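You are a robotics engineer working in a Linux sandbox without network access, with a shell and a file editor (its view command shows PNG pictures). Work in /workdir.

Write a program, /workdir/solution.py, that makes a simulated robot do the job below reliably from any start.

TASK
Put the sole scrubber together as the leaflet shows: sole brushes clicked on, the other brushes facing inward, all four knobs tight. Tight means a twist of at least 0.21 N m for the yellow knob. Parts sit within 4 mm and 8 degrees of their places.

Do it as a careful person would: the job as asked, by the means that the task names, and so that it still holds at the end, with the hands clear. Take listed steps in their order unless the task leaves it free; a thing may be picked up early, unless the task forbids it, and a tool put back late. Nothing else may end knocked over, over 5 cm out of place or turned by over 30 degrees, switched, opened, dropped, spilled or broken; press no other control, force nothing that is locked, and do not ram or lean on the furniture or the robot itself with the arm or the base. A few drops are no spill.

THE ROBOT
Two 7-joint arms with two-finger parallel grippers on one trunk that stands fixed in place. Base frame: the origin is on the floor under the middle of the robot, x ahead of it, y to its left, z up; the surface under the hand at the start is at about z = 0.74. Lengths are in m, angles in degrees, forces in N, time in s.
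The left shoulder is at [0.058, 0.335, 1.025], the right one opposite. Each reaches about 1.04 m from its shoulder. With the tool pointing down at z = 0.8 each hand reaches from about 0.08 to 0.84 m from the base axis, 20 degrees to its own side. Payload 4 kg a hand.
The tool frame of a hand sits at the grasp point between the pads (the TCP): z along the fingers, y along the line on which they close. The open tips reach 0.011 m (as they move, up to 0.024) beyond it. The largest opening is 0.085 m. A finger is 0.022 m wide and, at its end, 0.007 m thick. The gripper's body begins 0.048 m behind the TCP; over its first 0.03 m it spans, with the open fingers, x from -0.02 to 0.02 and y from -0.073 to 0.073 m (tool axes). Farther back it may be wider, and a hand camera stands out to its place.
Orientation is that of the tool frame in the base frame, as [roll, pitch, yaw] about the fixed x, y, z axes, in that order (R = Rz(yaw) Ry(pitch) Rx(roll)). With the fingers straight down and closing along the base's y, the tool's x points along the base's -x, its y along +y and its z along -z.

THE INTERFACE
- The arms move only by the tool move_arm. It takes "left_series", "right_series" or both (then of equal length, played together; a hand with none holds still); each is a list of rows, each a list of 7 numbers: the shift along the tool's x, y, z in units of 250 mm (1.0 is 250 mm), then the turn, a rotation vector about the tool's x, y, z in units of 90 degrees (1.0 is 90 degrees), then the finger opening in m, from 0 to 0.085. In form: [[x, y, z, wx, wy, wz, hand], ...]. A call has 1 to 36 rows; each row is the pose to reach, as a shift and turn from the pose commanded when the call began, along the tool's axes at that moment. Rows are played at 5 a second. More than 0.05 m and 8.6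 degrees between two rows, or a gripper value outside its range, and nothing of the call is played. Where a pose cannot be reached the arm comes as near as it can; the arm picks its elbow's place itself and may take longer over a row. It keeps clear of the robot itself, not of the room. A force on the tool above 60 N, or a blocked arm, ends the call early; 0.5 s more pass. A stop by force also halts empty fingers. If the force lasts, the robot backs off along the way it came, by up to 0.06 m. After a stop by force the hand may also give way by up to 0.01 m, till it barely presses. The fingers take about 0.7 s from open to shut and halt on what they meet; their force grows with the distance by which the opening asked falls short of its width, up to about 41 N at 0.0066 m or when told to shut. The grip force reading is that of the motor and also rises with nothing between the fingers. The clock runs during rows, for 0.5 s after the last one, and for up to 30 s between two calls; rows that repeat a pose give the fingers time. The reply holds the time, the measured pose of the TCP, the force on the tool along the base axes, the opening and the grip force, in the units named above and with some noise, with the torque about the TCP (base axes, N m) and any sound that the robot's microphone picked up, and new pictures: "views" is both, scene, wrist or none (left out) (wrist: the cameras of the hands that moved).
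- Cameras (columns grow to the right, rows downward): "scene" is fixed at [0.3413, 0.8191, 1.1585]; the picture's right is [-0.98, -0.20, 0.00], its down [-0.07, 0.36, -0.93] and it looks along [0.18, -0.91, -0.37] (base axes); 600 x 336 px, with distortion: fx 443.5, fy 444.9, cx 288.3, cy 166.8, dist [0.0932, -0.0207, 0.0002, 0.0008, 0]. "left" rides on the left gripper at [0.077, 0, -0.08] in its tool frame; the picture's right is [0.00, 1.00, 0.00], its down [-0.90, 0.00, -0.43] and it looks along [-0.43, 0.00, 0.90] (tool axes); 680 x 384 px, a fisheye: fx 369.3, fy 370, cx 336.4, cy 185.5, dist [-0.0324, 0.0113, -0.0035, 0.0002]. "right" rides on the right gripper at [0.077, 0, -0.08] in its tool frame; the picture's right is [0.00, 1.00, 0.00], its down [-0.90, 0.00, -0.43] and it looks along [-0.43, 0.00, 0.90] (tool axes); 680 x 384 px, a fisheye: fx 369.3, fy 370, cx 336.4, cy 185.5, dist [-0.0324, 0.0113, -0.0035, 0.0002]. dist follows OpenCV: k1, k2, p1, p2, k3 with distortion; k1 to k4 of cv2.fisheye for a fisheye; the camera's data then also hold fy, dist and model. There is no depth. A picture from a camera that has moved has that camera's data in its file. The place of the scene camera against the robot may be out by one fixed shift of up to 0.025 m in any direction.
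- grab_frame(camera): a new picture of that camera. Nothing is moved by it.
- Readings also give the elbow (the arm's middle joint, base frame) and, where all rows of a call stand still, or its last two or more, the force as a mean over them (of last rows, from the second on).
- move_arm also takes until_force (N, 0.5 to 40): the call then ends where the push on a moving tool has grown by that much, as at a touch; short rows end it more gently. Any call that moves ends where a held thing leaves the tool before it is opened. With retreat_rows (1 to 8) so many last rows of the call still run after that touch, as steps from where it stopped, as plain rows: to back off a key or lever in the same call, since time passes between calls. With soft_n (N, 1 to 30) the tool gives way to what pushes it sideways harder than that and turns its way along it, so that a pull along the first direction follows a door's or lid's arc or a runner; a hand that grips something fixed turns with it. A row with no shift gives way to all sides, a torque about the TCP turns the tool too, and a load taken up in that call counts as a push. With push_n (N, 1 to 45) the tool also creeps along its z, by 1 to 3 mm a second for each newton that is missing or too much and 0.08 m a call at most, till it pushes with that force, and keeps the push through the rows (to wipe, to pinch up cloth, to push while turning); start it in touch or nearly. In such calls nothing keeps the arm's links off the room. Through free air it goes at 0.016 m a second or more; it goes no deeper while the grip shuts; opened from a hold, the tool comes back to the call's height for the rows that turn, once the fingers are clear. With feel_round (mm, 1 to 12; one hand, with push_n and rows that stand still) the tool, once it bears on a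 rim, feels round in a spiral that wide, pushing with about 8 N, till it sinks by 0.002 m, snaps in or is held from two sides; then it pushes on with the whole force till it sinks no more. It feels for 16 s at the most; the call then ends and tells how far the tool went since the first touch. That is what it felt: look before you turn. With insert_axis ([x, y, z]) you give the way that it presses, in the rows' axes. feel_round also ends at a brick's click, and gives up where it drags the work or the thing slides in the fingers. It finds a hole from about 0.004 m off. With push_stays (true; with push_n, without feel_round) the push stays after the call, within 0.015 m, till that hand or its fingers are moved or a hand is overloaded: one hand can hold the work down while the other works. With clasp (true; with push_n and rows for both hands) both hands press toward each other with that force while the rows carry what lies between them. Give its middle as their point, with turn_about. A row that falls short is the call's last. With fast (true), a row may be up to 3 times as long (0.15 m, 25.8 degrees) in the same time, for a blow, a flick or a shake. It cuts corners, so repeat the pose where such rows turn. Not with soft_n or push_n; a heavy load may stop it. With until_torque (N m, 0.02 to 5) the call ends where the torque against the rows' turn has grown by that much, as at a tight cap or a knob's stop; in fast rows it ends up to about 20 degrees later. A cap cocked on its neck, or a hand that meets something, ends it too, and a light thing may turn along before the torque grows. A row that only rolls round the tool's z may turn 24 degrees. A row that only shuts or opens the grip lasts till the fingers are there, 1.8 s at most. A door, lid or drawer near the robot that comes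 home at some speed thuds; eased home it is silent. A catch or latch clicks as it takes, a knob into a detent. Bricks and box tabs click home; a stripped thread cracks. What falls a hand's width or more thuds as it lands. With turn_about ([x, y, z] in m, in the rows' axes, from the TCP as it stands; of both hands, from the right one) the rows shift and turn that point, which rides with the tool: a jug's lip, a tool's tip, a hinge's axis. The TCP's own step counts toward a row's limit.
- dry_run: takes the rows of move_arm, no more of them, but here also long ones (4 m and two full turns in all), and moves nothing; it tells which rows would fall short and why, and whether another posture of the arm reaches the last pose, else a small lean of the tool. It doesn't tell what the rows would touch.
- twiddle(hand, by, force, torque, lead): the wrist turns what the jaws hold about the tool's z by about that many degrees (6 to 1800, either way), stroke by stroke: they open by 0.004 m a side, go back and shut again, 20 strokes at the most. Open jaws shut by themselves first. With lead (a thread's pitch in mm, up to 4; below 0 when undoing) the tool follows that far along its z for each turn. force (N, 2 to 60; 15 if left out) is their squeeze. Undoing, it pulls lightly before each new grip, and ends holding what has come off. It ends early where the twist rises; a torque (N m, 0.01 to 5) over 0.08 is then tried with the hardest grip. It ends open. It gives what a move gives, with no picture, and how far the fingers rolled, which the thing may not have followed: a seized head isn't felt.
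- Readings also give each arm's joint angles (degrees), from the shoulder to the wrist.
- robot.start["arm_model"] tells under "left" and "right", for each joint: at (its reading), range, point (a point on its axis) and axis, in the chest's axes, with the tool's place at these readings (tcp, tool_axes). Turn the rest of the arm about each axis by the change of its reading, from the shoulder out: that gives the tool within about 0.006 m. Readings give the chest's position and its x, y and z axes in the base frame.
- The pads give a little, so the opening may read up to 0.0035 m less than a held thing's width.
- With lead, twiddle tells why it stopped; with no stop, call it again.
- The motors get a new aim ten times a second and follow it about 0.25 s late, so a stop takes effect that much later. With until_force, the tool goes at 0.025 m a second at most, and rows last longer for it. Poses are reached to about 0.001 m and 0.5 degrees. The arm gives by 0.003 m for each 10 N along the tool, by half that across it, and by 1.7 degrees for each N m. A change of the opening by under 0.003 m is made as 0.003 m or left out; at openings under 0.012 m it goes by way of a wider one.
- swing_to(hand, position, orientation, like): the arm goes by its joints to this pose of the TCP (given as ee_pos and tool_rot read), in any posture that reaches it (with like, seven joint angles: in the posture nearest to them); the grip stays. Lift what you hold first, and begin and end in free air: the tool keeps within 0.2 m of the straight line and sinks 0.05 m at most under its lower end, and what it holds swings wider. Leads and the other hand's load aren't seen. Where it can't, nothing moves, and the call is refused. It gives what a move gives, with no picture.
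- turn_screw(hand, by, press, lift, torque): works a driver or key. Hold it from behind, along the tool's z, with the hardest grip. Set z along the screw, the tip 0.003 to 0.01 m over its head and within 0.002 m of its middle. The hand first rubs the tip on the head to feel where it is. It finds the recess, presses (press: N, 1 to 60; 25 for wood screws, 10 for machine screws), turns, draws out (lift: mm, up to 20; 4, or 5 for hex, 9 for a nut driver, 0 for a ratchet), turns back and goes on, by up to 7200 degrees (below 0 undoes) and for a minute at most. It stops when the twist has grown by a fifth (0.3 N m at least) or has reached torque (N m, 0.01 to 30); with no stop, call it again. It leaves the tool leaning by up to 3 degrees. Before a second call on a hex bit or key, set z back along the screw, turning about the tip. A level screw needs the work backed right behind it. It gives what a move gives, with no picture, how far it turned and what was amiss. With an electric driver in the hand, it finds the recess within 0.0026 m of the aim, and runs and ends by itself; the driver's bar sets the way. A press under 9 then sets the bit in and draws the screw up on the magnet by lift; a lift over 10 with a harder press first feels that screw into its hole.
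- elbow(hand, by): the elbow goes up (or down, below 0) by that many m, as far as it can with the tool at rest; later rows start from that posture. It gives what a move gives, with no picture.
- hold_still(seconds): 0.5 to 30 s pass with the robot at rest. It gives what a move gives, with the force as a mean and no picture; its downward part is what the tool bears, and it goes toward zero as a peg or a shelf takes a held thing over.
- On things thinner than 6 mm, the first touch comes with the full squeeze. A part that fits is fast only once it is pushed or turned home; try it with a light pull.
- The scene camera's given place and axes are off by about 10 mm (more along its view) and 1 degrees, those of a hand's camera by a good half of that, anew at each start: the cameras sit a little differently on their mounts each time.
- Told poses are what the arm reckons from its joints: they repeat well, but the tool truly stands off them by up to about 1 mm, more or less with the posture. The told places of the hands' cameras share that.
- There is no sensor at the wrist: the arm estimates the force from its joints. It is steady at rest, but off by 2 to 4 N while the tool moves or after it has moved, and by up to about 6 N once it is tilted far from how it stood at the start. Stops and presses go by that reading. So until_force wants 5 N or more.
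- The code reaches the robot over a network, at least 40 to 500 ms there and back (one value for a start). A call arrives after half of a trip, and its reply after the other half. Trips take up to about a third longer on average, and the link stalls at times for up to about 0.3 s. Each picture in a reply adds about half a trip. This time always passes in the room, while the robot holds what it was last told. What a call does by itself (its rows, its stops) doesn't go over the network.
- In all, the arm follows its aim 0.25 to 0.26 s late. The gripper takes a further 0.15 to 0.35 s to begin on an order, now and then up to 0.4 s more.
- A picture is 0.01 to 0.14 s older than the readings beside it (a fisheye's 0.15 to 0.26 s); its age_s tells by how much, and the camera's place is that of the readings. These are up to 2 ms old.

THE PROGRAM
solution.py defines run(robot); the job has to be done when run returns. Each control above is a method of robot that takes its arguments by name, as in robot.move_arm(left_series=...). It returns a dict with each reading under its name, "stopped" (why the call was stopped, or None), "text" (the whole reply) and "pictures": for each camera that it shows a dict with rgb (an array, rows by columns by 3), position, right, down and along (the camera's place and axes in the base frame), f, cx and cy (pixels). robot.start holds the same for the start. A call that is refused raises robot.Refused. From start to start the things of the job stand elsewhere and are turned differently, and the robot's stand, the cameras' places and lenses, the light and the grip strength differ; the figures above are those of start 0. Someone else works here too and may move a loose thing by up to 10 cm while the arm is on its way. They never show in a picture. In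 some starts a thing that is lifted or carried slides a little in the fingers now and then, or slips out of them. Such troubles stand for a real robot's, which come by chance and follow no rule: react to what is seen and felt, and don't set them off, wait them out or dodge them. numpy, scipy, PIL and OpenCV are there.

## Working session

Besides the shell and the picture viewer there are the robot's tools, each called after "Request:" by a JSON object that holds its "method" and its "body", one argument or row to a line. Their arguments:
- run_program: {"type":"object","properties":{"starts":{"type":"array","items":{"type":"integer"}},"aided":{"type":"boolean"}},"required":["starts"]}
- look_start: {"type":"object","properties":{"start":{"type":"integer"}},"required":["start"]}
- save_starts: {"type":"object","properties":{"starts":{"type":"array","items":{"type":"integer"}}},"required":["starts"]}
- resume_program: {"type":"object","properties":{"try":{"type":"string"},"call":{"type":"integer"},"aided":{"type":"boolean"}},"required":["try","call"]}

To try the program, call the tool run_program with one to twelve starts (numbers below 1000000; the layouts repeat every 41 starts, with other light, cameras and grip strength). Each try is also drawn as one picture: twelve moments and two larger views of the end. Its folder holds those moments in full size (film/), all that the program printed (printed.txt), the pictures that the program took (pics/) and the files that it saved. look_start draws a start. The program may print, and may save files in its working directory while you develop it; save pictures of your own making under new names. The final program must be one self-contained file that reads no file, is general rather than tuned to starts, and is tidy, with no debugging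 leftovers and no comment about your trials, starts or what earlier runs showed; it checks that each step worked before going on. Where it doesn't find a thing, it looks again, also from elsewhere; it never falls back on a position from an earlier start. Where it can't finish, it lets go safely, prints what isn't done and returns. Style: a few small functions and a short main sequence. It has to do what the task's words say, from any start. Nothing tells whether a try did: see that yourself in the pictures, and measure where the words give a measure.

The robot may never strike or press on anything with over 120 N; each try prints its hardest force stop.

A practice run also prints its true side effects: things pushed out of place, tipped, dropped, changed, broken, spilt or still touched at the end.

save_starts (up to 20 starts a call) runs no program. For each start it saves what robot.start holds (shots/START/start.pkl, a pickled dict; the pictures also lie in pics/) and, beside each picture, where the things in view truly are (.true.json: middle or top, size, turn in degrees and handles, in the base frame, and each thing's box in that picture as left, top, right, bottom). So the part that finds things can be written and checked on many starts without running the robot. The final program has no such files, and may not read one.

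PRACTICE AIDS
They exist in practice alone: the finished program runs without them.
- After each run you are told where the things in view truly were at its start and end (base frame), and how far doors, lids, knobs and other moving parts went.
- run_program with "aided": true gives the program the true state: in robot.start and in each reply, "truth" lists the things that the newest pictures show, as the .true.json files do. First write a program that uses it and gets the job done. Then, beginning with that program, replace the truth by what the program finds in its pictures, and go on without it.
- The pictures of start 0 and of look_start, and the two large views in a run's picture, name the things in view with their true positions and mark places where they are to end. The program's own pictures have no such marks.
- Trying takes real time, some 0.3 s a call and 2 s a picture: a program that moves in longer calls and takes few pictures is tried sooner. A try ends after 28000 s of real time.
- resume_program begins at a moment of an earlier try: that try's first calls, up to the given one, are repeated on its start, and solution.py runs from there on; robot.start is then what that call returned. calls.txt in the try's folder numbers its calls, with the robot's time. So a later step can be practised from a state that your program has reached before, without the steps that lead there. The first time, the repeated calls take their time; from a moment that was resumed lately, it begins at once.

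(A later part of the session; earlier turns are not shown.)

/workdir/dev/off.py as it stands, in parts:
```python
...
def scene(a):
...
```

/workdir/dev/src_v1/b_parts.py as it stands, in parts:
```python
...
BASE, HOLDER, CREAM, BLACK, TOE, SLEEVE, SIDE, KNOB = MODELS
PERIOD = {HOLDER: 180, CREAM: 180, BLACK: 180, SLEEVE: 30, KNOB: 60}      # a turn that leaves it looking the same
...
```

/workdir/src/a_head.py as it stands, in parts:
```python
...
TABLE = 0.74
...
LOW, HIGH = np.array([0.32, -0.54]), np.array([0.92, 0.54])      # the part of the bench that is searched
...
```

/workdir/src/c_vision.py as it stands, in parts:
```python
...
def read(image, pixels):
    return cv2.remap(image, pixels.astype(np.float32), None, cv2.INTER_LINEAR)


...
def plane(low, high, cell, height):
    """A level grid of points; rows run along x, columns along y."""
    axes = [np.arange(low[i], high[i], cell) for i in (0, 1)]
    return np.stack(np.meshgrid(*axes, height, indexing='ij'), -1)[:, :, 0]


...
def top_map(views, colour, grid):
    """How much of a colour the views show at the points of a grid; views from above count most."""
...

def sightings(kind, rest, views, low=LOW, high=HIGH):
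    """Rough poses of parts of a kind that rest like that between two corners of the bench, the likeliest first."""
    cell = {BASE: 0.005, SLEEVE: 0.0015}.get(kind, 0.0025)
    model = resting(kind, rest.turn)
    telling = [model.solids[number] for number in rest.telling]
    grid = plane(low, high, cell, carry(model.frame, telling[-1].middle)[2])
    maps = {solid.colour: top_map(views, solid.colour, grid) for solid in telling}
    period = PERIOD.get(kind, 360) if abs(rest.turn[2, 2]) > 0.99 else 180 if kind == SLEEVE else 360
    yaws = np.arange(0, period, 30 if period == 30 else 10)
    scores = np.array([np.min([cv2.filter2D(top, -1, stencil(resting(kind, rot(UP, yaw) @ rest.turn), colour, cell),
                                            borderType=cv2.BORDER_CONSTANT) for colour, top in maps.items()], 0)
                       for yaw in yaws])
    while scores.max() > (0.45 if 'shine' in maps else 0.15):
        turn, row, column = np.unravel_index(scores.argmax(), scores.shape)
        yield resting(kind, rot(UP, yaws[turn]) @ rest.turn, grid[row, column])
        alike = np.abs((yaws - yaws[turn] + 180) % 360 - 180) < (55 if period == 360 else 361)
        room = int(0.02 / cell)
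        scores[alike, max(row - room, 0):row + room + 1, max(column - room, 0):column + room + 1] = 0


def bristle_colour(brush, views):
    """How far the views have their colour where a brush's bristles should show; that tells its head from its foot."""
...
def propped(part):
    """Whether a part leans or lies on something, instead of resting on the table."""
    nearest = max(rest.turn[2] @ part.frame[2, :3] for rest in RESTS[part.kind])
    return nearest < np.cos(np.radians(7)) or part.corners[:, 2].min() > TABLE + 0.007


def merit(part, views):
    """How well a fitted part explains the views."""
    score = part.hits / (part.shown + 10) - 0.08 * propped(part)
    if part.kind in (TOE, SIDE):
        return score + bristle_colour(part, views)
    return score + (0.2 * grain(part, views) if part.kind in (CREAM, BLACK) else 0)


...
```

```bash
cd /workdir && cat src/g_job.py; cat make.sh; cat dev/common.py dev/debug.py
```

```text
# ---------------------------------------------------------------- handling

def approach(bench, arm, part, grip, views, besides=()):
    """Brings the open fingers close before a grip on a part, correcting the part's pose by sight."""
    bench.check(part, views, besides=besides)
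    arm.move(backed(part.frame @ grip.frame, 0.055))
    bench.check(part, [*views, arm.look()], (8, 5, 3), besides)
    arm.move(backed(part.frame @ grip.frame, 0.04))


def straddle(arm, toe, grip):
    """Gets the fingers over the toe brush's whole length: one pushes its foot while the other comes down past its head."""
    def stage(push, lean, height):
        tool = turned(shifted(grip.frame, Y * 0.004), -X, lean, Y * (TOE_BACK - 0.005))
        return toe.frame @ shifted(tool, (0, height, push))

    arm.move(stage(-0.005, 10, 0.015))
    require(not arm.feel(stage(-0.005, 10, 0)), 'a finger landed on something by the toe brush')
    arm.move(stage(0.003, 10, 0), 0.002)
    arm.follow([stage(0.003 * (1 + share), 10 * (1 - share), 0) for share in np.linspace(0.05, 1, 20)], until_force=15)
    arm.feel(stage(0.006, 0, -0.004), 15)


def pick(bench, part, way):
    arm, grip, part.frame = way.arm, way.grip, way.frame
    arm.spread(grip.opening)
    approach(bench, arm, part, grip, [bench.send(arm, backed(part.frame @ grip.frame, 0.1))])
    if grip.width == WIDEST:
        straddle(arm, part, grip)
    else:
        arm.reach_for(part, grip)
    arm.grasp(part, grip)
    arm.rise()
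    arm.check_hold()


def check_in_hand(bench, arm, view):
    """Notes it if the held part has slid or pivoted between the pads."""
    part, (x, y, z) = arm.part, arm.tool[:3, :3].T
    if part.kind != SLEEVE:
        seen = Part(part.kind, part.frame)
        seen.freedom = np.c_[np.r_[x, 0 * x], np.r_[z, 0 * z], np.r_[0 * y, y]][:, :3 if part.kind == TOE else 1]
        fit([seen], [view], [thing for thing in bench.things if thing is not part], (40, 30, 20, 12, 7, 4, 3))
        if seen.match > 0.5 and (norm(seen.middle - part.middle) > 0.002 or turn_between(seen.frame, part.frame) > 3):
            part.frame, arm.hold = seen.frame, inv(arm.tool) @ seen.frame
        return seen


def hand_over(bench, giver, put):
    """Passes the held part to the other arm in mid-air."""
    taker, grip, part = put.arm, put.grip, giver.part
    frame = meeting(giver, inv(giver.hold), taker, grip.frame)[1]
    beside = shifted(backed(frame @ grip.frame, 0.13), Y * taker.sign * 0.1)
    check_in_hand(bench, giver, bench.send(giver, frame @ inv(giver.hold)))
    taker.fingers(grip.opening)
    taker.swing(beside)
    try:
        views = [taker.look()]
        bench.check(part, views, (20, 14, 9, 5, 3), [giver.gripper()])
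        taker.move(backed(part.frame @ grip.frame, 0.11))
        approach(bench, taker, part, grip, [*views, taker.look()], [giver.gripper()])
        taker.reach_for(part, grip)
        taker.grasp(part, grip)
    except Trouble:
        taker.let_go()
        taker.move(backed(taker.tool, 0.05))
        taker.move(beside)
        raise
    giver.let_go()
    giver.move(backed(giver.tool, 0.04), 0.005)
    giver.move(shifted(backed(giver.tool, 0.05), Y * giver.sign * 0.1))
    taker.check_hold()


def free_places(bench, kind, turn, things):
    """Parts of a kind on bare spots of the patch where the parts lay, those before the robot's middle first."""
    spots = sorted(plane(LOW, HIGH, 0.02, TABLE).reshape(-1, 3), key=lambda spot: norm(spot[:2] - (0.5, 0)))
    for spot in spots:
        points = points_near(spot, things)
        if norm(points[:, :2] - spot[:2], axis=1).min(initial=1) > 0.035:
            for yaw in range(0, PERIOD.get(kind, 360), 30):
                part = resting(kind, rot(UP, yaw) @ turn, spot)
                inside = all(cv2.pointPolygonTest(bench.area, corner[:2], True) > -0.01 for corner in part.corners)
                if inside and part.distance(points) > 0.022:
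                    yield part


def set_aside(bench, arm, base):
    """Puts the held part down where it is handy and keeps clear of the whole scrubber, with its base at that pose."""
    part = arm.part
    things = [thing for thing in bench.things if thing is not part] + [base]
    finished = things + [Part(seat.kind, base.frame @ seat.frame) for seat in bench.unfilled]
    seat = next(seat for seat in bench.unfilled if seat.kind == part.kind)
    puts = list(seat_ways(bench.arms, seat, base, [base]))
    for place in free_places(bench, part.kind, RESTS.get(part.kind, [np.eye(3)])[-1], finished):
        way = next(ways([arm], place, [arm.held_grip()], things), None)
        if way and route(list(pick_ways(bench.arms, place, finished)), puts):
            break
    else:
        raise Trouble(f'there is no room to put the {part.kind} down')
    goal = way.frame @ inv(arm.hold)
    arm.travel(goal)
    arm.move(arm.above(goal, HOVER))
    arm.move(shifted(goal, UP * 0.03))
    arm.feel(shifted(goal, -UP * 0.01))
    require(gap(arm.tool, goal) < 0.015, f'the {part.kind} came down on something')
    arm.let_go(0.012)
    part.frame = way.frame
    arm.rise()


def relocate(bench, part, base):
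    way = cheapest(pick_ways(bench.arms, part, bench.things))
    require(way, f'the {part.kind} cannot be gripped where it is')
    pick(bench, part, way)
    set_aside(bench, way.arm, base)


def drag_base(bench, shift):
    """Draws the base over the table by the middle stud of its near end."""
    base, stud = bench.base, min(STUDS[::3], key=lambda stud: carry(bench.base.frame, (*stud, 0))[0])
    frames = [pose((*np.array(stud) / 1000, 0.0395), down(yaw)) for yaw in (0, 90, 180, 270)]
    grips = [Grip(frame, 0.008, 0.03, 3 - 3 * abs((base.frame @ frame)[:3, 1] @ unit(shift))) for frame in frames]
    way = cheapest(ways(bench.arms, base, grips, [Part(BASE, base.frame), *bench.loose]))
    require(way, 'the base cannot be gripped')
    arm, grip = way.arm, way.grip
    arm.fingers(grip.opening)
    approach(bench, arm, base, grip, [bench.send(arm, base.frame @ grip.frame)])
    arm.reach_for(base, grip)
    arm.grasp(base, grip)
    start = arm.tool
    arm.feel(shifted(start, shift), 38)
    arm.feel(shifted(start, shift + unit(shift) * 0.004), 38)
    arm.let_go(0.02)
    arm.rise()
    bench.check(base, [arm.look()], (30, 20, 12, 7, 4, 3))


def bring_base_near(bench):
    """The knobs can only be turned from straight above, so a base that stands too far off is drawn nearer."""
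    for _ in range(3):
        if within_reach(bench.arms, bench.base):
            return
        shift = base_shift(bench.arms, bench.base, bench.holders)
        goal = Part(BASE, shifted(bench.base.frame, shift * (1 + 0.008 / norm(shift))))
        for part in sorted(bench.loose, key=lambda part: part.middle[0]):
            if goal.distance(part.skin) < min(0.012, bench.base.distance(part.skin) - 0.002):
                relocate(bench, part, goal)
        drag_base(bench, shift)
    require(within_reach(bench.arms, bench.base), 'the base is still out of reach')


# ---------------------------------------------------------------- assembling

def insert(arm, kind, goal):
    """Lowers the held part into its seat, feeling round wherever it catches; tells whether it got there."""
    def home():
        if kind in (CREAM, BLACK):
            return 'snap' in arm.heard
        return arm.tool[2, 3] - goal[2, 3] < (0.009 if kind == KNOB else 0.012)

    arm.heard = ''
    for _ in range(3):
        arm.feel(shifted(arm.tool, UP * (goal[2, 3] - 0.006 - arm.tool[2, 3])))
        if home() or not arm.press(30 if kind in (CREAM, BLACK) else 8, feel_round=5) or home():
            break
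    return home()


def tighten(arm):
    """Runs the held knob down its thread till the twist is well over what counts as tight."""
    start, arm.part = arm.tool, None
    for _ in range(3):
        stopped = arm.call('twiddle', hand=arm.side, by=1440, force=15, torque=0.45, lead=1.25)
        arm.opening = arm.width
        if 'torque asked for' in (stopped or ''):
            return require(start[2, 3] - arm.tool[2, 3] > 0.003, 'a knob is stuck near the top of its thread')
    raise Trouble('a knob does not get tight')


def mount(bench, seat, way):
    """Takes the held part to its seat, lines it up by sight and puts it in."""
    arm, part, place = way.arm, way.arm.part, inv(bench.base.frame) @ way.frame

    def goal(height=0.0):
        return shifted(bench.base.frame @ place @ inv(arm.hold), UP * height)

    overview = bench.send(arm, goal())
    bench.check(bench.base, [overview])
    arm.move(arm.above(goal(), HOVER))
    for _ in range(3):
        arm.move(goal(seat.slide + 0.014))
        arm.check_hold()
        view = arm.look()
        check_in_hand(bench, arm, view)
        bench.check(bench.base, [overview, view], (8, 5, 3))
        arm.move(goal(seat.slide + 0.01))
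        if insert(arm, seat.kind, goal()):
            break
    else:
        raise Trouble(f'the {seat.kind} does not go into its place')
    if seat.kind == KNOB:
        tighten(arm)
    else:
        arm.let_go()
    bench.loose.remove(part)
    bench.filled.append(seat)
    arm.rise()


def choose(bench):
    """The next seat of the leaflet, and the part and the way to pick it that suit it best."""
    kind, things = bench.unfilled[0].kind, bench.things
    picks = {part: list(pick_ways(bench.arms, part, things)) for part in bench.loose if part.kind == kind}
    require(picks, f'a {kind} is not in sight')
    choices = []
    for seat in (seat for seat in bench.unfilled if seat.kind == kind):
        puts = list(seat_ways(bench.arms, seat, bench.base, things))
        for part, found in picks.items():
            best = route(found, puts) or cheapest((20 + way.cost, way) for way in found if puts)
            choices += [(best[0], seat, part, best[1])] if best else []
    require(choices, f'no {kind} can be gripped where it is')
    return cheapest(choices)[1:]


def fill_next_seat(bench):
    seat, part, way = choose(bench)
    things, filled = bench.things, bench.seated(seat)
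    for other in bench.loose:
        if other is not part and filled.distance(other.middle) < 0.2:
            if not any(pick_ways(bench.arms, other, things + [filled])) and any(pick_ways(bench.arms, other, things)):
                return relocate(bench, other, bench.base)
    pick(bench, part, way)
    arm, things = way.arm, [thing for thing in things if thing is not part]
    put = None if way.grip.makeshift else next(seat_ways([arm], seat, bench.base, things, [arm.held_grip()]), None)
    if not put and part.kind == TOE:
        passing = two_hands([way], seat_ways([bench.other(arm)], seat, bench.base, things))
        if passing:
            put = passing[2]
            hand_over(bench, arm, put)
    if put:
        mount(bench, seat, put)
    else:
        set_aside(bench, arm, bench.base)


def free_hands(bench):
    """Puts down whatever is held, and takes the hands up."""
    for arm in bench.arms:
        try:
            arm.check_hold()
            if arm.part and arm.part is not bench.base:
                set_aside(bench, arm, bench.base)
        except Trouble as trouble:
            print(trouble)
        if arm.part or arm.opening < arm.width - 0.003:
            arm.let_go(0.012)
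        arm.rise()


def run(robot):
    bench = Bench(robot)
    for _ in range(ATTEMPTS):
        try:
            free_hands(bench)
            take_stock(bench)
            bring_base_near(bench)
            while bench.unfilled:
                fill_next_seat(bench)
            break
        except Trouble as trouble:
            print(trouble)
    free_hands(bench)
    for arm in bench.arms:
        arm.park()
    print('Not done: ' + ', '.join(seat.kind for seat in bench.unfilled) if bench.unfilled else 'The scrubber is together.')
#!/bin/bash
# make.sh [dev]  -> solution.py
cd /workdir
cat src/[a-y]_*.py > solution.py
if [ -n "$1" ]; then cat dev/common.py dev/debug.py >> solution.py; echo "$2" >> solution.py; fi
python3 -m py_compile solution.py && wc -l solution.py
np.set_printoptions(precision=4,suppress=True,linewidth=200)
def kind_of(name):
    for k in MODELS:
        if k in name and 'leaflet' not in name: return k
LOCAL={BASE:(0,0,.052),CREAM:(0,0,.018),BLACK:(0,0,.018),TOE:(0,-.010,.0425),SLEEVE:(0,0,.0195),SIDE:(0,0,.02),KNOB:(0,0,.01),HOLDER:(0,0,.013)}
def heading(v): return np.degrees(np.arctan2(v[1],v[0]))
def true_part(t):
    R=rot(UP,t['yaw']+30*(t['kind']==KNOB))@rot(X,t['tilt'] if t['kind']==TOE else 0)
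    return Part(t['kind'],pose(np.array(t['centre'])-R@LOCAL[t['kind']],R))
def error(p,T):
    c=carry(p.frame,LOCAL[p.kind]); S=[t for t in T if kind_of(t['name'])==p.kind]
    if not S: return np.full(3,np.nan),np.nan,np.nan
    t=min(S,key=lambda t:np.linalg.norm(t['centre']-c)); per=PERIOD.get(p.kind,360)
    dy=(heading(p.frame[:3,0])-t['yaw']-30*(p.kind==KNOB)+per/2)%per-per/2
    return (c-t['centre'])*1000, (0 if p.kind==SLEEVE else dy), tilt(p.frame)-t['tilt']
def err(p,T):
    e,y,t=error(p,T); return '%.1f,%.1f,%.1f y%.0f t%.0f m%.2f/%d'%(*e,y,t,p.match,p.shown)
def overlay(v,parts,z=3,reach=4):
    im=cv2.resize(v.picture['rgb'][...,::-1],None,fx=z,fy=z,interpolation=cv2.INTER_CUBIC)
    m=cv2.resize(v.free,None,fx=z,fy=z)<.5; im[m]=im[m]//2+40
    for p in parts:
        P,N,M=edge_misses(v,p,parts,reach); U=v.pixels(P)
        for u,n,m in zip(U,N,M):
            cv2.circle(im,tuple(np.round((u+.5)*z-.5).astype(int)),1,(0,255,0) if abs(m)<2 else (0,0,255),-1)
    return im

# ---- dev only
import pickle, time, traceback
LOG=[None]; TRUTH=[[]]; NOW=[0]; STOP=[None]; QUICK=[False]; PICS=[]; B=[None]
def log(*a):
    if LOG[0] is None: LOG[0]=open('log.txt','w')
    print('%6.0f'%NOW[0],*a,file=LOG[0],flush=True)
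class Spy:
    def __init__(s,r): s.r=r; s.start=r.start; s.Refused=r.Refused; s.n=0
    def __getattr__(s,name):
        def f(**k):
            s.n+=1
            r=getattr(s.r,name)(**k)
            if r.get('truth'): TRUTH[0]=r['truth']
            NOW[0]=r.get('time_s',NOW[0])
            if name!='grab_frame':
                side=k.get('hand') or ('left' if 'left_series' in k else 'right')
                extra=[l[:160] for l in r['text'].split('\n') if not l.startswith(('stop','time_s','left_','right_','chest','left joints','right joints'))]
                opts={a:b for a,b in k.items() if a in('until_force','push_n','feel_round','by')}
                log('   #%d'%s.n,name[:5],side[0],opts or '',np.round(r[side+'_ee_pos'],4).tolist(),[round(a) for a in r[side+'_tool_rot']],'w',r[side+'_grip_width'],'F',[round(a) for a in r[side+'_contact_force']],(r['stopped'] or '')[:110],extra or '')
            else:
                PICS.append(dict(r['pictures'][k['camera']],side=k['camera'],truth=r.get('truth'),n=s.n))
                log('   #%d look %s pic%d'%(s.n,k['camera'][0],len(PICS)-1))
            return r
        return f
def wrap(name,after=None):
    g=globals()[name]
    def f(*a,**k):
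        log(name,*[getattr(x,'kind',None) or getattr(x,'side','') for x in a if hasattr(x,'kind') or hasattr(x,'side')])
        r=g(*a,**k)
        if after: after(*a)
        if STOP[0] and STOP[0](name,B[0]): raise KeyboardInterrupt
        return r
    globals()[name]=f
def alltruth():
    T=[]
    for p in PICS[::-1][:8]:
        for t in p['truth'] or []:
            if kind_of(t['name']) and not any(o['name']==t['name'] and np.linalg.norm(np.array(o['centre'])-t['centre'])<.012 for o in T): T.append(t)
    return T
wrap('take_stock',lambda b:log('STOCK',*['\n        %s %s %s'%(p.kind,p.middle.round(3),err(p,alltruth())) for p in [b.base]+b.holders+b.loose],*['\n        ODD %s %s yaw %s tilt %s'%(t['name'],t['centre'],t['yaw'],t['tilt']) for t in alltruth() if t['tilt']>8]))
_cih=check_in_hand
def check_in_hand(b,arm,v):
    h=arm.hold; n=err(arm.part,TRUTH[0]); seen=_cih(b,arm,v)
    log('INHAND before',n,'| seen',seen and err(seen,TRUTH[0]),seen and round(turn_between(seen.frame,arm.tool@h),1),'TAKEN' if arm.hold is not h else '')
for n in 'pick straddle hand_over set_aside relocate drag_base insert mount fill_next_seat free_hands'.split(): wrap(n)
_tighten=tighten
def tighten(arm):
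    if not QUICK[0]: return _tighten(arm)
    arm.part=None; arm.call('twiddle',hand=arm.side,by=120,force=15,torque=.45,lead=1.25); arm.opening=arm.width
_check=Bench.check
def check(s,part,views,*a,**k):
    before=part.frame.copy()
    try: _check(s,part,views,*a,**k)
    finally: log('CHECK',part.kind,'moved %.1f'%(gap(before,part.frame)*1000),err(part,TRUTH[0]))
Bench.check=check
_look=Arm.look
def look(s):
    v=_look(s); PICS[-1].update(tool=s.tool,width=s.width,offset=s.lens.offset.copy(),white=s.lens.white,things=[(p.kind,p.frame.copy()) for p in B[0].things] if B[0].base else []); return v
Arm.look=look
_init=Bench.__init__
def init(s,r): _init(s,r); B[0]=s
Bench.__init__=init
_T=Trouble.__init__
def tinit(s,m):
    _T(s,m); log('TROUBLE',m)
Trouble.__init__=tinit
SKIP=[False]
_choose=choose
def choose(b):
    while SKIP[0] and len(b.unfilled)>1 and not any(p.kind==b.unfilled[0].kind for p in b.loose):
        log('SKIP',b.unfilled[0].kind); b.filled.append(b.unfilled[0])
    r=_choose(b); log('CHOSE',r[0].kind,r[1].middle.round(3),r[2].arm.side,'pitch %.0f cost %.1f'%(180-tilt(r[2].grip.frame),r[2].cost),'makeshift' if r[2].grip.makeshift else ''); return r
_run=run
def run(robot):
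    np.set_printoptions(precision=4,suppress=True,linewidth=200)
    try: _run(Spy(robot))
    except KeyboardInterrupt: print('dev stop')
    except Exception: log(traceback.format_exc()); print(traceback.format_exc()[-400:])
    finally:
        for p in PICS: p['rgb']=cv2.imencode('.png',p['rgb'])[1] if False else None
        pickle.dump(PICS,open('pics.pkl','wb'))
```

```bash
cd /workdir && cat dev/off.py dev/t13.py dev/t15.py dev/t16.py dev/t11.py dev/e_knob.py dev/e_drop.py dev/x.sh dev/sum.sh dev/lg.sh; ls dev data runs
```

```text
# pic.py RUN idx... : overlays of the believed things on the program's pictures -> dev/a.png
exec(open('/workdir/dev/lib.py').read())
def loadrun(run):
    d=glob.glob(f'/workdir/runs/{run}*')[0]; P=pickle.load(open(d+'/pics.pkl','rb'))
    fs=[f for f in sorted(glob.glob(d+'/pics/*.png'),key=lambda f:int(f.split('/')[-1].split('_')[0])) if not f.split('/')[-1].startswith('000')]
    for p,f in zip(P,fs): p['file']=f
    return P
def view_of(p,lens=None):
    p['rgb']=cv2.imread(p['file'])[...,::-1].copy()
    if lens is None: lens=Lens(); lens.offset=p['offset']; lens.white=p['white']
    return View(p,lens,hand(p['tool'],p['width']))
def things_of(p): return [Part(k,f.copy()) for k,f in p['things']]
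def truths_of(p): return [true_part(dict(t,kind=kind_of(t['name']))) for t in p['truth'] or [] if kind_of(t['name'])]
COUNT={SIDE:2,TOE:1,KNOB:4,BLACK:2,CREAM:1,SLEEVE:4}
def scene(a):
    if a.startswith('data'):
        V,L,T=load(a); V=[v for v in V if v.tag=='survey']
        rough=next(sightings(BASE,RESTS[BASE][0],V))
        for side in L: b=calibrate(L[side],[v for v in V if v.side==side],rough)
        return V,T,[b]
    run,i,j=a.split(':'); P=loadrun(run); last=P[-1]; off={p['side']:p for p in P}; P=P[int(i):int(j) if j else None]
    for p in P: p['offset']=off[p['side']]['offset']
    V=[view_of(p) for p in P]; T=[]
    for p in P[::-1]:
        for t in p['truth'] or []:
            k=kind_of(t['name'])
            if k and t['centre'][2]>.7 and not any(o['kind']==k and norm(np.array(o['centre'])-t['centre'])<.012 for o in T): T.append(dict(t,kind=k))
    known=[p for p in things_of(P[-1] if P[-1]['things'] else last) if p.kind in (BASE,HOLDER) or (p.frame[2,3]>.751 and tilt(p.frame)<3)]
    return V,T,known
exec(open('/workdir/dev/off.py').read())
if 1:
  only=[a[1:] for a in sys.argv[1:] if a[0]=='+']
  for a in sys.argv[1:]:
    if a[0]=='+': continue
    V,T,known=scene(a); o=[]; t0=time.time()
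    for k in COUNT:
        if only and not any(w in k for w in only): continue
        n=COUNT[k]-sum(p.kind==k for p in known); F=find(k,n,V,known,RESTS[k]); known+=F
        if len(F)<n: o.append('MISSING %s (%d in truth)'%(k,sum(t['kind']==k for t in T)))
        for p in F:
            e,y,t=error(p,T); bad=norm(e)>3.5 or abs(t)>8 or (k in(TOE,) and abs(y)>8)
            if bad or tilt(p.frame)>1 or p.match<.7: o.append('%s%s t%.0f: %s M%.2f'%('BAD ' if bad else '',k,tilt(p.frame),err(p,T),merit(p,V)))
    print(a,'%.0fs'%(time.time()-t0),*['\n    '+x for x in o],flush=True)
exec(open('/workdir/dev/off.py').read())
for a in sys.argv[1:]:
    a,w=a.split('/'); V,T,known=scene(a); k=[k for k in COUNT if w in k][0]; print('==',a,k)
    for t in [t for t in T if t['kind']==k and t['tilt']>8]:
        c=np.array(t['centre']); print(' truth',c,t['yaw'],t['tilt'])
        for i,r in enumerate(RESTS[k]):
            for n,p in enumerate(list(islice((p for p in sightings(k,r,V) if norm(p.middle[:2]-c[:2])<.04),4))):
                fit([p],V,known); f=Part(k,p.frame); fit([f],V,known,(20,14,10,7,4,3,3),freedom=np.eye(6))
                if merit(f,V)>.5 or n==0: print('  rest',i,err(p,T),'M%.2f'%merit(p,V),'| free',err(f,T),'M%.2f'%merit(f,V))
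# t16.py SCENE/kind/rest ... : overlay of the plain fit at the toppled truth
exec(open('/workdir/dev/off.py').read())
rows=[]
for a in sys.argv[1:]:
    a,w,i=a.split('/'); V,T,known=scene(a); k=[k for k in COUNT if w in k][0]
    t=[t for t in T if t['kind']==k and t['tilt']>8][0]; c=np.array(t['centre'])
    C=list(islice((p for p in sightings(k,RESTS[k][int(i)],V) if norm(p.middle[:2]-c[:2])<.04),4))
    for p in C: fit([p],V,known)
    p=max(C,key=lambda p:merit(p,V)); ims=[]; r=max(t['size'])*.6+.008
    for v in sorted(V,key=lambda v:-len(edge_misses(v,p,known,3)[2]))[:5]:
        im=overlay(v,[p],3); u=v.pixels(c)*3; s=170/(r/norm(v.centre-c)*370*3)
        ims.append(cv2.warpAffine(im,np.array([[s,0,170-s*u[0]],[0,s,170-s*u[1]]]),(340,340)))
    rows.append(np.hstack(ims))
cv2.imwrite('dev/a.png',np.vstack(rows))
exec(open('dev/lib.py').read())
sys.path.insert(0,'dev'); from truth import things as TT
class Fake:
    start={s+k:v for s in('left','right') for k,v in(('_tool_rot',[180,0,0]),('_ee_pos',[.5,0,1]),('_grip_width',.085))}|{'text':''}
arms=[Arm(Fake,s) for s in('left','right')]
for s in map(int,sys.argv[1:]) if sys.argv[1:] else range(30):
    t0=time.time(); P=[true_part(dict(t,kind=kind_of(t['name']))) for t in TT(s) if kind_of(t['name'])]
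    base=[p for p in P if p.kind==BASE][0]; loose=[p for p in P if p is not base]; o=[]
    if not within_reach(arms,base):
        sh=base_shift(arms,base,[]); base.frame=shifted(base.frame,sh); o.append('PULL %s inway %s'%(sh[:2],[p.kind for p in loose if base.distance(p.skin)<.015]))
    th=[base]+loose+[Part(s.kind,base.frame@s.frame) for s in LEAFLET[:3]]
    p=[p for p in loose if p.kind==TOE][0]; puts=list(seat_ways(arms,LEAFLET[3],base,th)); picks=list(pick_ways(arms,p,th))
    h=same_hand(picks,puts) or two_hands(picks,puts)
    o.append('toe(t%d) '%tilt(p.frame)+('%s w%.3f x%.3f>%s p%d x%.3f c%.1f'%(h[1].arm.side[0],h[1].grip.width,h[1].grip.frame[0,3],h[2].arm.side[0],180-tilt(h[2].grip.frame)+.5,h[2].grip.frame[0,3],h[0]) if h else 'NONE %d %d'%(len(picks),len(puts))))
    o.append([p.kind for p in loose if not any(pick_ways(arms,p,th))])
    print(s,*o,'%.0fs'%(time.time()-t0))
def tr(arm,name,near):
    p=arm.robot.grab_frame(camera=arm.side); T=[t for t in p['truth'] if name in t['name'] and 'leaflet' not in t['name']]
    return min(T,key=lambda t:norm(np.array(t['centre'])-near))
def exp(robot):
    PICS.clear()
    arm=Arm(robot,'left'); arm.opening=0.019
    base=true_part(dict(tr(arm,'base',arm.tool[:3,3]),kind=BASE))
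    post=min((carry(base.frame,np.array([x,y,104])/1000) for x,y in POSTS),key=lambda p:norm(p-arm.tool[:3,3]))
    def show():
        k=tr(arm,'knob',arm.tool[:3,3]); log('knob-post',np.round((k['centre']-post)*1000,1),k['tilt'],k['yaw'],tr(arm,'base',post)['centre'])
    k=tr(arm,'knob',arm.tool[:3,3]); off=np.array(k['centre'])-arm.tool[:3,3]
    top=pose(np.r_[(post-off)[:2],.880],arm.tool[:3,:3])
    for d in [(0,3),(-3,-2)]:
        g=shifted(top,np.r_[d,0]/1000); log('OFFSET',d)
        arm.move(g)
        arm.feel(shifted(g,-UP*.018)); show()
        log(arm.press(8,feel_round=4)); show()
        c=arm.tool
        for v in (X,-X):
            arm.follow(arm.line(shifted(c,v*.004),0.001),until_force=6)
        show()
        if d[0]==0:
            log(arm.press(8,feel_round=4)); show()
            arm.follow(arm.line(shifted(c,UP*.012),0.001),until_force=6)
    for i in range(8):
        s=arm.call('twiddle',hand='left',by=360,force=15,torque=.45,lead=1.25); show()
        if s: break
def exp(robot):
    bench=Bench(robot); take_stock(bench)
    rng=np.random.default_rng(int(abs(bench.base.middle[1])*1e5))
    for kind in (SLEEVE,KNOB,KNOB,SIDE,CREAM,BLACK,TOE,SLEEVE):
        try:
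            parts=[p for p in bench.loose if p.kind==kind and not getattr(p,'gone',0)]
            rng.shuffle(parts)
            for part in parts:
                way=cheapest(pick_ways(bench.arms,part,bench.things))
                if way: break
            if not way: continue
            part.gone=1; arm=way.arm; home=part.middle
            pick(bench,part,way)
            for i in range(20):
                axis=X if kind in (SIDE,CREAM,BLACK) else rng.normal(size=3)*(1,1,0)
                if kind in (SIDE,CREAM,BLACK): axis=arm.tool[:3,0]
                g=turned(arm.tool,axis,rng.uniform(35,75)*rng.choice([-1,1]),arm.part.middle)
                g=shifted(g,home-arm.part.middle+UP*.14)
                if arm.strain(g)<1 and hand(g,.085).corners[:,2].min()>.85: arm.move(g); break
            arm.part=None; arm.fingers(WIDEST); part.frame=way.frame
            arm.rise()
        except Trouble as t:
            for arm in bench.arms: arm.part=None; arm.fingers(WIDEST); arm.rise()
    log('MESS')
    for stations in SURVEYS:
        for arm in bench.arms:
            arm.spread(WIDEST)
            for x,y,z,yaw,pitch in stations: bench.send(arm,pose((x,y*arm.sign,z),down(yaw*arm.sign,pitch)))
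    log(*['\n ODD %s %s yaw %s tilt %s size %s'%(t['name'],t['centre'],t['yaw'],t['tilt'],t['size']) for t in alltruth() if t['tilt']>8])
#!/bin/bash
# x.sh FILE : solution.py = sources + dev wrappers + experiment (which defines exp(robot))
cd /workdir
cat src/[a-y]_*.py dev/common.py dev/debug.py > solution.py
cat $1 >> solution.py
echo "_run=exp" >> solution.py
python3 -m py_compile solution.py
#!/bin/bash
# sum.sh RUNPREFIX : short story of each try
for d in /workdir/runs/$1*; do echo "== $(basename $d)"; grep -E "TROUBLE|ODD|SKIP|Error|^ *[0-9]+ (relocate|drag_base|hand_over|set_aside)|thud|TAKEN" $d/log.txt | grep -v "^   *[0-9]* *#.*xxx" | sed 's/; the commanded pose.*measured one//' | cut -c1-${2:-150}; done
#!/bin/bash
# lg.sh RUN [width]: log without looks, shortened
cat /workdir/runs/$1*/log.txt | grep -v " look " | sed -e 's/stopped in row \([0-9]*\) (\(left\|right\) hand): the force on the tool changed[^[]*/TOUCH\1/' -e 's/; the commanded pose is now the measured one//' -e "s/{'until_force': \([0-9]*\)}/uf\1/" -e 's/  */ /g' -e 's/move_ //' | cut -c1-${2:-170}
data:
s1.pkl
s13.pkl
s14.pkl
s19.pkl
s23.pkl
s3.pkl
s41.pkl
s5.pkl
s57.pkl
s7.pkl
s9.pkl

dev:
a.png
arm.py
b.png
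ba.py
ba2.py
base.py
c.png
cam.py
collect.py
common.py
crops.py
debug.py
e_drop.py
e_knob.py
lg.sh
lib.py
mont.py
obs.pkl
off.py
off_r0.npy
ov.py
pic.py
plan_sheet.py
s_l0.png
s_r0.png
s_r1.png
s_s0.png
sheet.py
src_v1
sum.sh
t1.py
t10.py
t11.py
t12.py
t13.py
t14.py
t15.py
t16.py
t2.py
t3.py
t4.py
t5.py
t6.py
t7.py
t8.py
t9.py
truth.py
x.sh
zoom.py

runs:
002_start1
004_start0
005_start0
006_start0
007_start21
008_start21
009_start21
010_start21
011_start29
012_start29
013_start10
014_start29
015_start29
016_start29
018_start3
019_start1
019_start13
019_start14
019_start19
019_start23
019_start41
019_start5
019_start57
019_start7
019_start9
020_start0
021_start0
021_start21
022_start0
023_start0
023_start21
024_start1
024_start10
024_start11
024_start13
024_start14
024_start24
024_start29
024_start3
024_start5
024_start9
025_start29
026_start29
027_start12
027_start16
027_start2
027_start8
```

```bash
cd /workdir && cat dev/lib.py && cp -r src dev/src_v2a && (timeout 550 python3 dev/t13.py 027_start2:-16: 027_start8:-16: +sleeve > /tmp/a.txt & timeout 550 python3 dev/t13.py 027_start12:-16: 027_start16:-16: +sleeve > /tmp/b.txt; wait; cat /tmp/a.txt /tmp/b.txt); grep -h ODD runs/027*/log.txt | cut -c1-150
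```

```text
import glob,pickle,time,sys
exec(''.join(open(f).read() for f in sorted(glob.glob('/workdir/src/[a-y]_*.py'))))
exec(open('/workdir/dev/common.py').read())
def load(f):
    D=pickle.load(open(f,'rb')); L={s:Lens() for s in('left','right')}; V=[]; T=[]
    for d in D:
        v=View(d,L[d['side']],hand(pose(d['p'],Rotation.from_euler('xyz',d['rpy'],degrees=True).as_matrix()),d.get('opening',0.085))); v.side=d['side']; v.tag=d['tag']; V.append(v)
        for t in d['truth']:
            k=kind_of(t['name'])
            if k and not any(o['kind']==k and np.linalg.norm(np.array(o['centre'])-t['centre'])<.01 for o in T): T.append(dict(t,kind=k))
    return V,L,T
027_start2:-16: 2s 
    BAD sleeve t90: -2.8,2.4,0.0 y0 t0 m0.93/361 M0.90 
    BAD sleeve t90: -1.5,-3.8,0.0 y0 t0 m0.91/291 M0.88 
    BAD sleeve t90: 208.5,-193.2,0.0 y0 t0 m0.89/317 M0.86
027_start8:-16: 3s 
    sleeve t90: 1.9,-1.0,0.0 y0 t0 m0.98/263 M0.95 
    BAD sleeve t90: 334.7,144.9,0.0 y0 t0 m0.88/259 M0.84
027_start12:-16: 2s 
    sleeve t90: -1.4,0.0,0.0 y0 t0 m0.95/320 M0.92 
    BAD sleeve t90: 425.1,-11.4,0.0 y0 t0 m0.84/256 M0.81 
    BAD sleeve t90: 421.9,-40.7,0.0 y0 t0 m0.88/173 M0.84
027_start16:-16: 2s 
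    sleeve t90: -0.2,-1.7,0.0 y0 t0 m0.99/259 M0.95 
    sleeve t90: -0.9,-1.0,0.0 y0 t0 m0.96/280 M0.92
 ODD red toe brush [0.678, 0.306, 0.774] yaw -14.0 tilt 90 size [0.09, 0.032, 0.085] 
 ODD blue side brush [0.631, -0.283, 0.765] yaw -40.0 tilt 90 size [0.05, 0.148, 0.04] 
 ODD spacer sleeve [0.769, 0.406, 0.01] yaw -51.0 tilt 90 size [0.021, 0.02, 0.039] 
 ODD spacer sleeve [0.47, 0.002, 0.75] yaw -4.0 tilt 90 size [0.021, 0.02, 0.039] 
 ODD black sole brush [0.66, 0.199, 0.754] yaw 103.0 tilt 96 size [0.028, 0.15, 0.036] 
 ODD yellow knob [0.454, 0.344, 0.75] yaw 94.0 tilt 180 size [0.033, 0.029, 0.02] 
 ODD yellow knob [0.48, -0.355, 0.014] yaw 49.0 tilt 63 size [0.033, 0.029, 0.02]
        ODD red toe brush [0.427, 0.257, 0.756] yaw -27.0 tilt 90
 ODD red toe brush [0.412, 0.265, 0.756] yaw 9.0 tilt 90 size [0.09, 0.032, 0.085] 
 ODD spacer sleeve [0.465, -0.108, 0.75] yaw -83.0 tilt 90 size [0.021, 0.02, 0.039] 
 ODD spacer sleeve [0.515, -0.191, 0.75] yaw 173.0 tilt 90 size [0.021, 0.02, 0.039] 
 ODD cream sole brush [0.785, 0.275, 0.754] yaw -79.0 tilt 96 size [0.028, 0.15, 0.036] 
 ODD black sole brush [0.754, 0.086, 0.754] yaw 175.0 tilt 96 size [0.028, 0.15, 0.036] 
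 ODD yellow knob [0.696, 0.224, 0.75] yaw -83.0 tilt 180 size [0.033, 0.029, 0.02]
        ODD red toe brush [0.389, -0.04, 0.756] yaw 80.0 tilt 90
 ODD red toe brush [0.38, -0.037, 0.755] yaw 79.0 tilt 67 size [0.09, 0.032, 0.085] 
 ODD blue side brush [0.642, -0.296, 0.765] yaw 165.0 tilt 90 size [0.05, 0.148, 0.04] 
 ODD spacer sleeve [0.555, 0.109, 0.75] yaw -156.0 tilt 90 size [0.021, 0.02, 0.039] 
 ODD spacer sleeve [0.403, -0.099, 0.75] yaw -72.0 tilt 90 size [0.021, 0.02, 0.039] 
 ODD black sole brush [0.562, 0.051, 0.769] yaw -129.0 tilt 12 size [0.028, 0.15, 0.036] 
 ODD cream sole brush [0.64, 0.302, 0.754] yaw 94.0 tilt 96 size [0.028, 0.15, 0.036] 
 ODD yellow knob [0.354, 0.333, 0.014] yaw 165.0 tilt 90 size [0.033, 0.029, 0.02] 
 ODD yellow knob [0.381, -0.135, 0.754] yaw 164.0 tilt 90 size [0.033, 0.029, 0.02]
 ODD red toe brush [0.491, 0.293, 0.798] yaw -87.0 tilt 19 size [0.09, 0.032, 0.085] 
 ODD blue side brush [0.729, -0.233, 0.765] yaw 30.0 tilt 90 size [0.05, 0.148, 0.04] 
 ODD spacer sleeve [0.437, 0.142, 0.75] yaw -62.0 tilt 90 size [0.021, 0.02, 0.039] 
 ODD spacer sleeve [0.486, -0.259, 0.75] yaw 125.0 tilt 90 size [0.021, 0.02, 0.039] 
 ODD black sole brush [0.654, 0.167, 0.761] yaw 82.0 tilt 108 size [0.028, 0.15, 0.036] 
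 ODD yellow knob [0.473, 0.069, 0.754] yaw 50.0 tilt 90 size [0.033, 0.029, 0.02]
```

```bash
cd /workdir && cat > dev/t17.py <<'E'
# t17.py SCENE.. : rectified colour top view + sleeve candidates
exec(open('/workdir/dev/off.py').read())
ims=[]
for a in sys.argv[1:]:
    V,T,known=scene(a)
    grid=plane(LOW-.04,HIGH+.06,0.0013,TABLE+.005)
    for v in V:
        for i,c in enumerate('rgb'): v.colours[c]=v.picture['rgb'][...,i].astype(np.float32)
    im=np.dstack([top_map(V,c,grid) for c in 'bgr']).clip(0,255).astype(np.uint8)
    s=top_map(V,'shine',grid); im[s>.5]=(255,0,255)
    ims.append(im[::-1,::-1])
cv2.imwrite('dev/a.png',np.vstack(ims))
E
python3 dev/t17.py 027_start8:-16: 027_start12:-16:
```

```text
(no output)
```

View /workdir/dev/a.png

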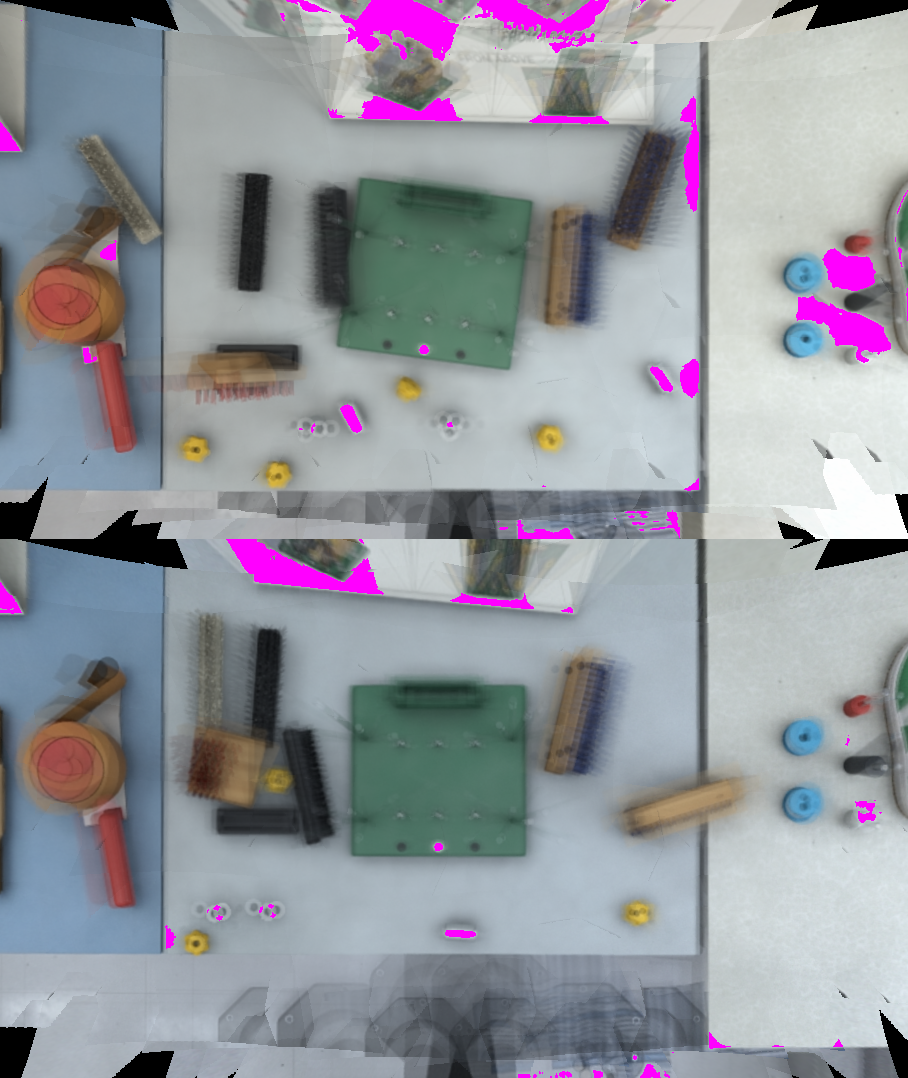

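```bash
cd /workdir && python3 - <<'E'
p='src/c_vision.py'; s=open(p).read()
s=s.replace('''def sightings(kind, rest''','''def islands(top, longest):
    """A top map without the patches that are longer than so many cells."""
    _, labels, boxes, _ = cv2.connectedComponentsWithStats((top > 0.4).astype(np.uint8))
    return top * (boxes[:, 2:4].max(1) < longest)[labels]


def sightings(kind, rest''')
s=s.replace('''    period = PERIOD.get(kind, 360) if abs''','''    if 'shine' in maps:
        maps['shine'] = islands(maps['shine'], 0.052 / cell)
    period = PERIOD.get(kind, 360) if abs''')
s=s.replace('''    if part.kind in (TOE, SIDE):
        return score + bristle_colour(part, views)
''','''    if part.solids is FALLEN_SLEEVE:
        return score - 0.25
    if part.kind in (TOE, SIDE):
        return score * (1 + bristle_colour(part, views))
''')
open(p,'w').write(s)
E
(timeout 570 python3 dev/t13.py 027_start2:-16: 027_start8:-16:  > /tmp/a.txt & timeout 570 python3 dev/t13.py 027_start12:-16: 027_start16:-16: > /tmp/b.txt; wait; cat /tmp/a.txt /tmp/b.txt)
```

```text
027_start2:-16: 39s 
    side brush t90: -1.0,0.9,-0.5 y-81 t0 m0.74/816 M1.01 
    toe brush t67: -1.6,-0.4,-1.5 y0 t0 m0.85/1020 M1.32 
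    MISSING knob (3 in truth) 
    knob t90: -1.4,0.0,2.5 y4 t0 m0.86/368 M0.83 
    black sole brush t11: -2.2,0.6,-0.9 y0 t-1 m0.72/1201 M0.83 
    cream sole brush t96: -1.1,1.1,0.0 y0 t0 m0.70/818 M0.88 
    BAD sleeve t90: -1.6,-3.6,0.0 y0 t0 m0.97/266 M0.68 
    BAD sleeve t90: -2.8,2.3,0.0 y0 t0 m0.93/353 M0.66
027_start8:-16: 34s 
    side brush t90: 1.8,-1.9,0.0 y40 t0 m0.52/1306 M0.77 
    toe brush t21: 1.0,-0.1,-1.0 y-0 t2 m0.92/558 M1.43 
    knob t90: 2.2,-1.0,2.5 y0 t0 m0.84/490 M0.82 
    BAD black sole brush t96: 2.1,-1.1,-7.1 y10 t-12 m0.55/906 M0.63 
    BAD cream sole brush t0: 3.0,2.1,0.0 y1 t0 m0.64/461 M0.78 
    MISSING sleeve (4 in truth) 
    sleeve t90: 1.9,-1.0,0.0 y0 t0 m0.98/263 M0.70
027_start12:-16: 43s 
    side brush t90: -0.4,-0.7,-0.5 y-123 t0 m0.80/1233 M1.08 
    toe brush t93: 1.0,-1.2,-2.3 y-0 t3 m0.70/901 M0.88 
    MISSING knob (3 in truth) 
    knob t180: 1.1,0.1,-1.0 y2 t0 m0.99/187 M0.94 
    BAD knob t18: 0.8,0.3,2.8 y-0 t18 m0.83/438 M0.73 
    black sole brush t96: 0.4,-2.5,-0.1 y-1 t0 m0.68/896 M0.81 
    MISSING sleeve (3 in truth) 
    sleeve t90: -1.4,0.0,0.0 y0 t0 m0.95/320 M0.67
027_start16:-16: 31s 
    toe brush t90: -0.6,0.9,-1.5 y0 t0 m0.95/554 M1.46 
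    knob t180: 0.1,1.3,-1.0 y1 t0 m0.79/390 M0.77 
    black sole brush t96: 0.7,0.7,-0.1 y0 t0 m0.85/1163 M1.01 
    cream sole brush t96: -0.0,1.2,0.0 y0 t0 m0.79/685 M0.94 
    sleeve t90: -0.2,-1.7,0.0 y0 t0 m0.99/259 M0.70 
    sleeve t90: -0.9,-1.0,0.0 y0 t0 m0.96/280 M0.67
```

```bash
cd /workdir && python3 - <<'E'
p='src/c_vision.py'; s=open(p).read()
s=s.replace("score = part.hits / (part.shown + 10) - 0.08 * propped(part)","score = (part.hits - 70 * propped(part)) / (part.shown + 10)")
s=s.replace("connectedComponentsWithStats((top > 0.4)","connectedComponentsWithStats((top > 0.55)")
s=s.replace("    return top * (boxes[:, 2:4].max(1) < longest)[labels]","    return top * cv2.dilate((boxes[:, 2:4].max(1) < longest)[labels].astype(np.uint8), np.ones((3, 3)))")
open(p,'w').write(s)
E
(timeout 570 python3 dev/t13.py 027_start2:-16: 027_start8:-16: data/s{1,3,5,7,9,13}.pkl > /tmp/a.txt & timeout 570 python3 dev/t13.py 027_start12:-16: data/s{14,19,23,41,57}.pkl > /tmp/b.txt; wait; cat /tmp/a.txt /tmp/b.txt)
```

```text
027_start2:-16: 37s 
    side brush t90: -1.0,0.9,-0.5 y-81 t0 m0.74/816 M1.01 
    toe brush t67: -1.6,-0.4,-1.5 y0 t0 m0.85/1020 M1.32 
    MISSING knob (3 in truth) 
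    knob t90: -1.4,0.0,2.5 y4 t0 m0.86/368 M0.83 
    black sole brush t11: -2.2,0.6,-0.9 y0 t-1 m0.72/1201 M0.85 
    cream sole brush t96: -1.1,1.1,0.0 y0 t0 m0.70/818 M0.88 
    BAD sleeve t90: -1.6,-3.6,0.0 y0 t0 m0.97/266 M0.68 
    BAD sleeve t90: -2.8,2.3,0.0 y0 t0 m0.93/353 M0.66
027_start8:-16: 46s 
    side brush t90: 1.8,-1.9,0.0 y40 t0 m0.52/1306 M0.77 
    toe brush t21: 1.0,-0.1,-1.0 y-0 t2 m0.92/558 M1.35 
    knob t90: 2.2,-1.0,2.5 y0 t0 m0.84/490 M0.82 
    BAD black sole brush t96: 2.1,-1.1,-7.1 y10 t-12 m0.55/906 M0.63 
    BAD cream sole brush t0: 3.0,2.1,0.0 y1 t0 m0.64/461 M0.78 
    MISSING sleeve (4 in truth) 
    sleeve t90: 1.9,-1.0,0.0 y0 t0 m0.98/263 M0.70
data/s1.pkl 20s 
    toe brush t90: -0.7,0.5,-2.5 y-0 t0 m0.92/278 M0.89
data/s3.pkl 21s 
    toe brush t90: 0.2,0.2,-1.5 y-0 t0 m0.97/552 M0.95
data/s5.pkl 21s
data/s7.pkl 25s 
    toe brush t67: -0.3,1.5,-2.5 y1 t2 m0.88/766 M1.38
data/s9.pkl 22s 
    toe brush t90: 0.4,-0.9,-1.5 y-0 t0 m0.92/527 M1.00 
    MISSING sleeve (4 in truth)
data/s13.pkl 23s 
    toe brush t90: 0.8,0.1,-2.5 y-0 t-2 m0.87/751 M1.07
027_start12:-16: 44s 
    side brush t90: -0.4,-0.7,-0.5 y-123 t0 m0.80/1233 M1.08 
    toe brush t93: 1.0,-1.2,-2.3 y-0 t3 m0.70/901 M0.89 
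    MISSING knob (3 in truth) 
    knob t180: 1.1,0.1,-1.0 y2 t0 m0.99/187 M0.94 
    black sole brush t96: 0.4,-2.6,-0.1 y-1 t0 m0.68/898 M0.81 
    MISSING sleeve (3 in truth) 
    sleeve t90: -1.4,0.0,0.0 y0 t0 m0.95/320 M0.67
data/s14.pkl 21s 
    BAD toe brush t90: -0.2,1.2,-3.5 y-180 t-2 m0.96/168 M0.90
data/s19.pkl 29s 
    BAD cream sole brush t96: -1.7,1.6,-4.0 y0 t96 m0.81/325 M0.79
data/s23.pkl 24s 
    toe brush t43: 1.4,0.7,-1.5 y-0 t1 m0.93/504 M1.24
data/s41.pkl 25s 
    toe brush t90: 0.9,-0.0,-1.5 y-0 t0 m0.92/383 M1.05
data/s57.pkl 22s 
    toe brush t90: 0.9,0.5,-1.5 y-0 t0 m0.91/234 M1.23
```

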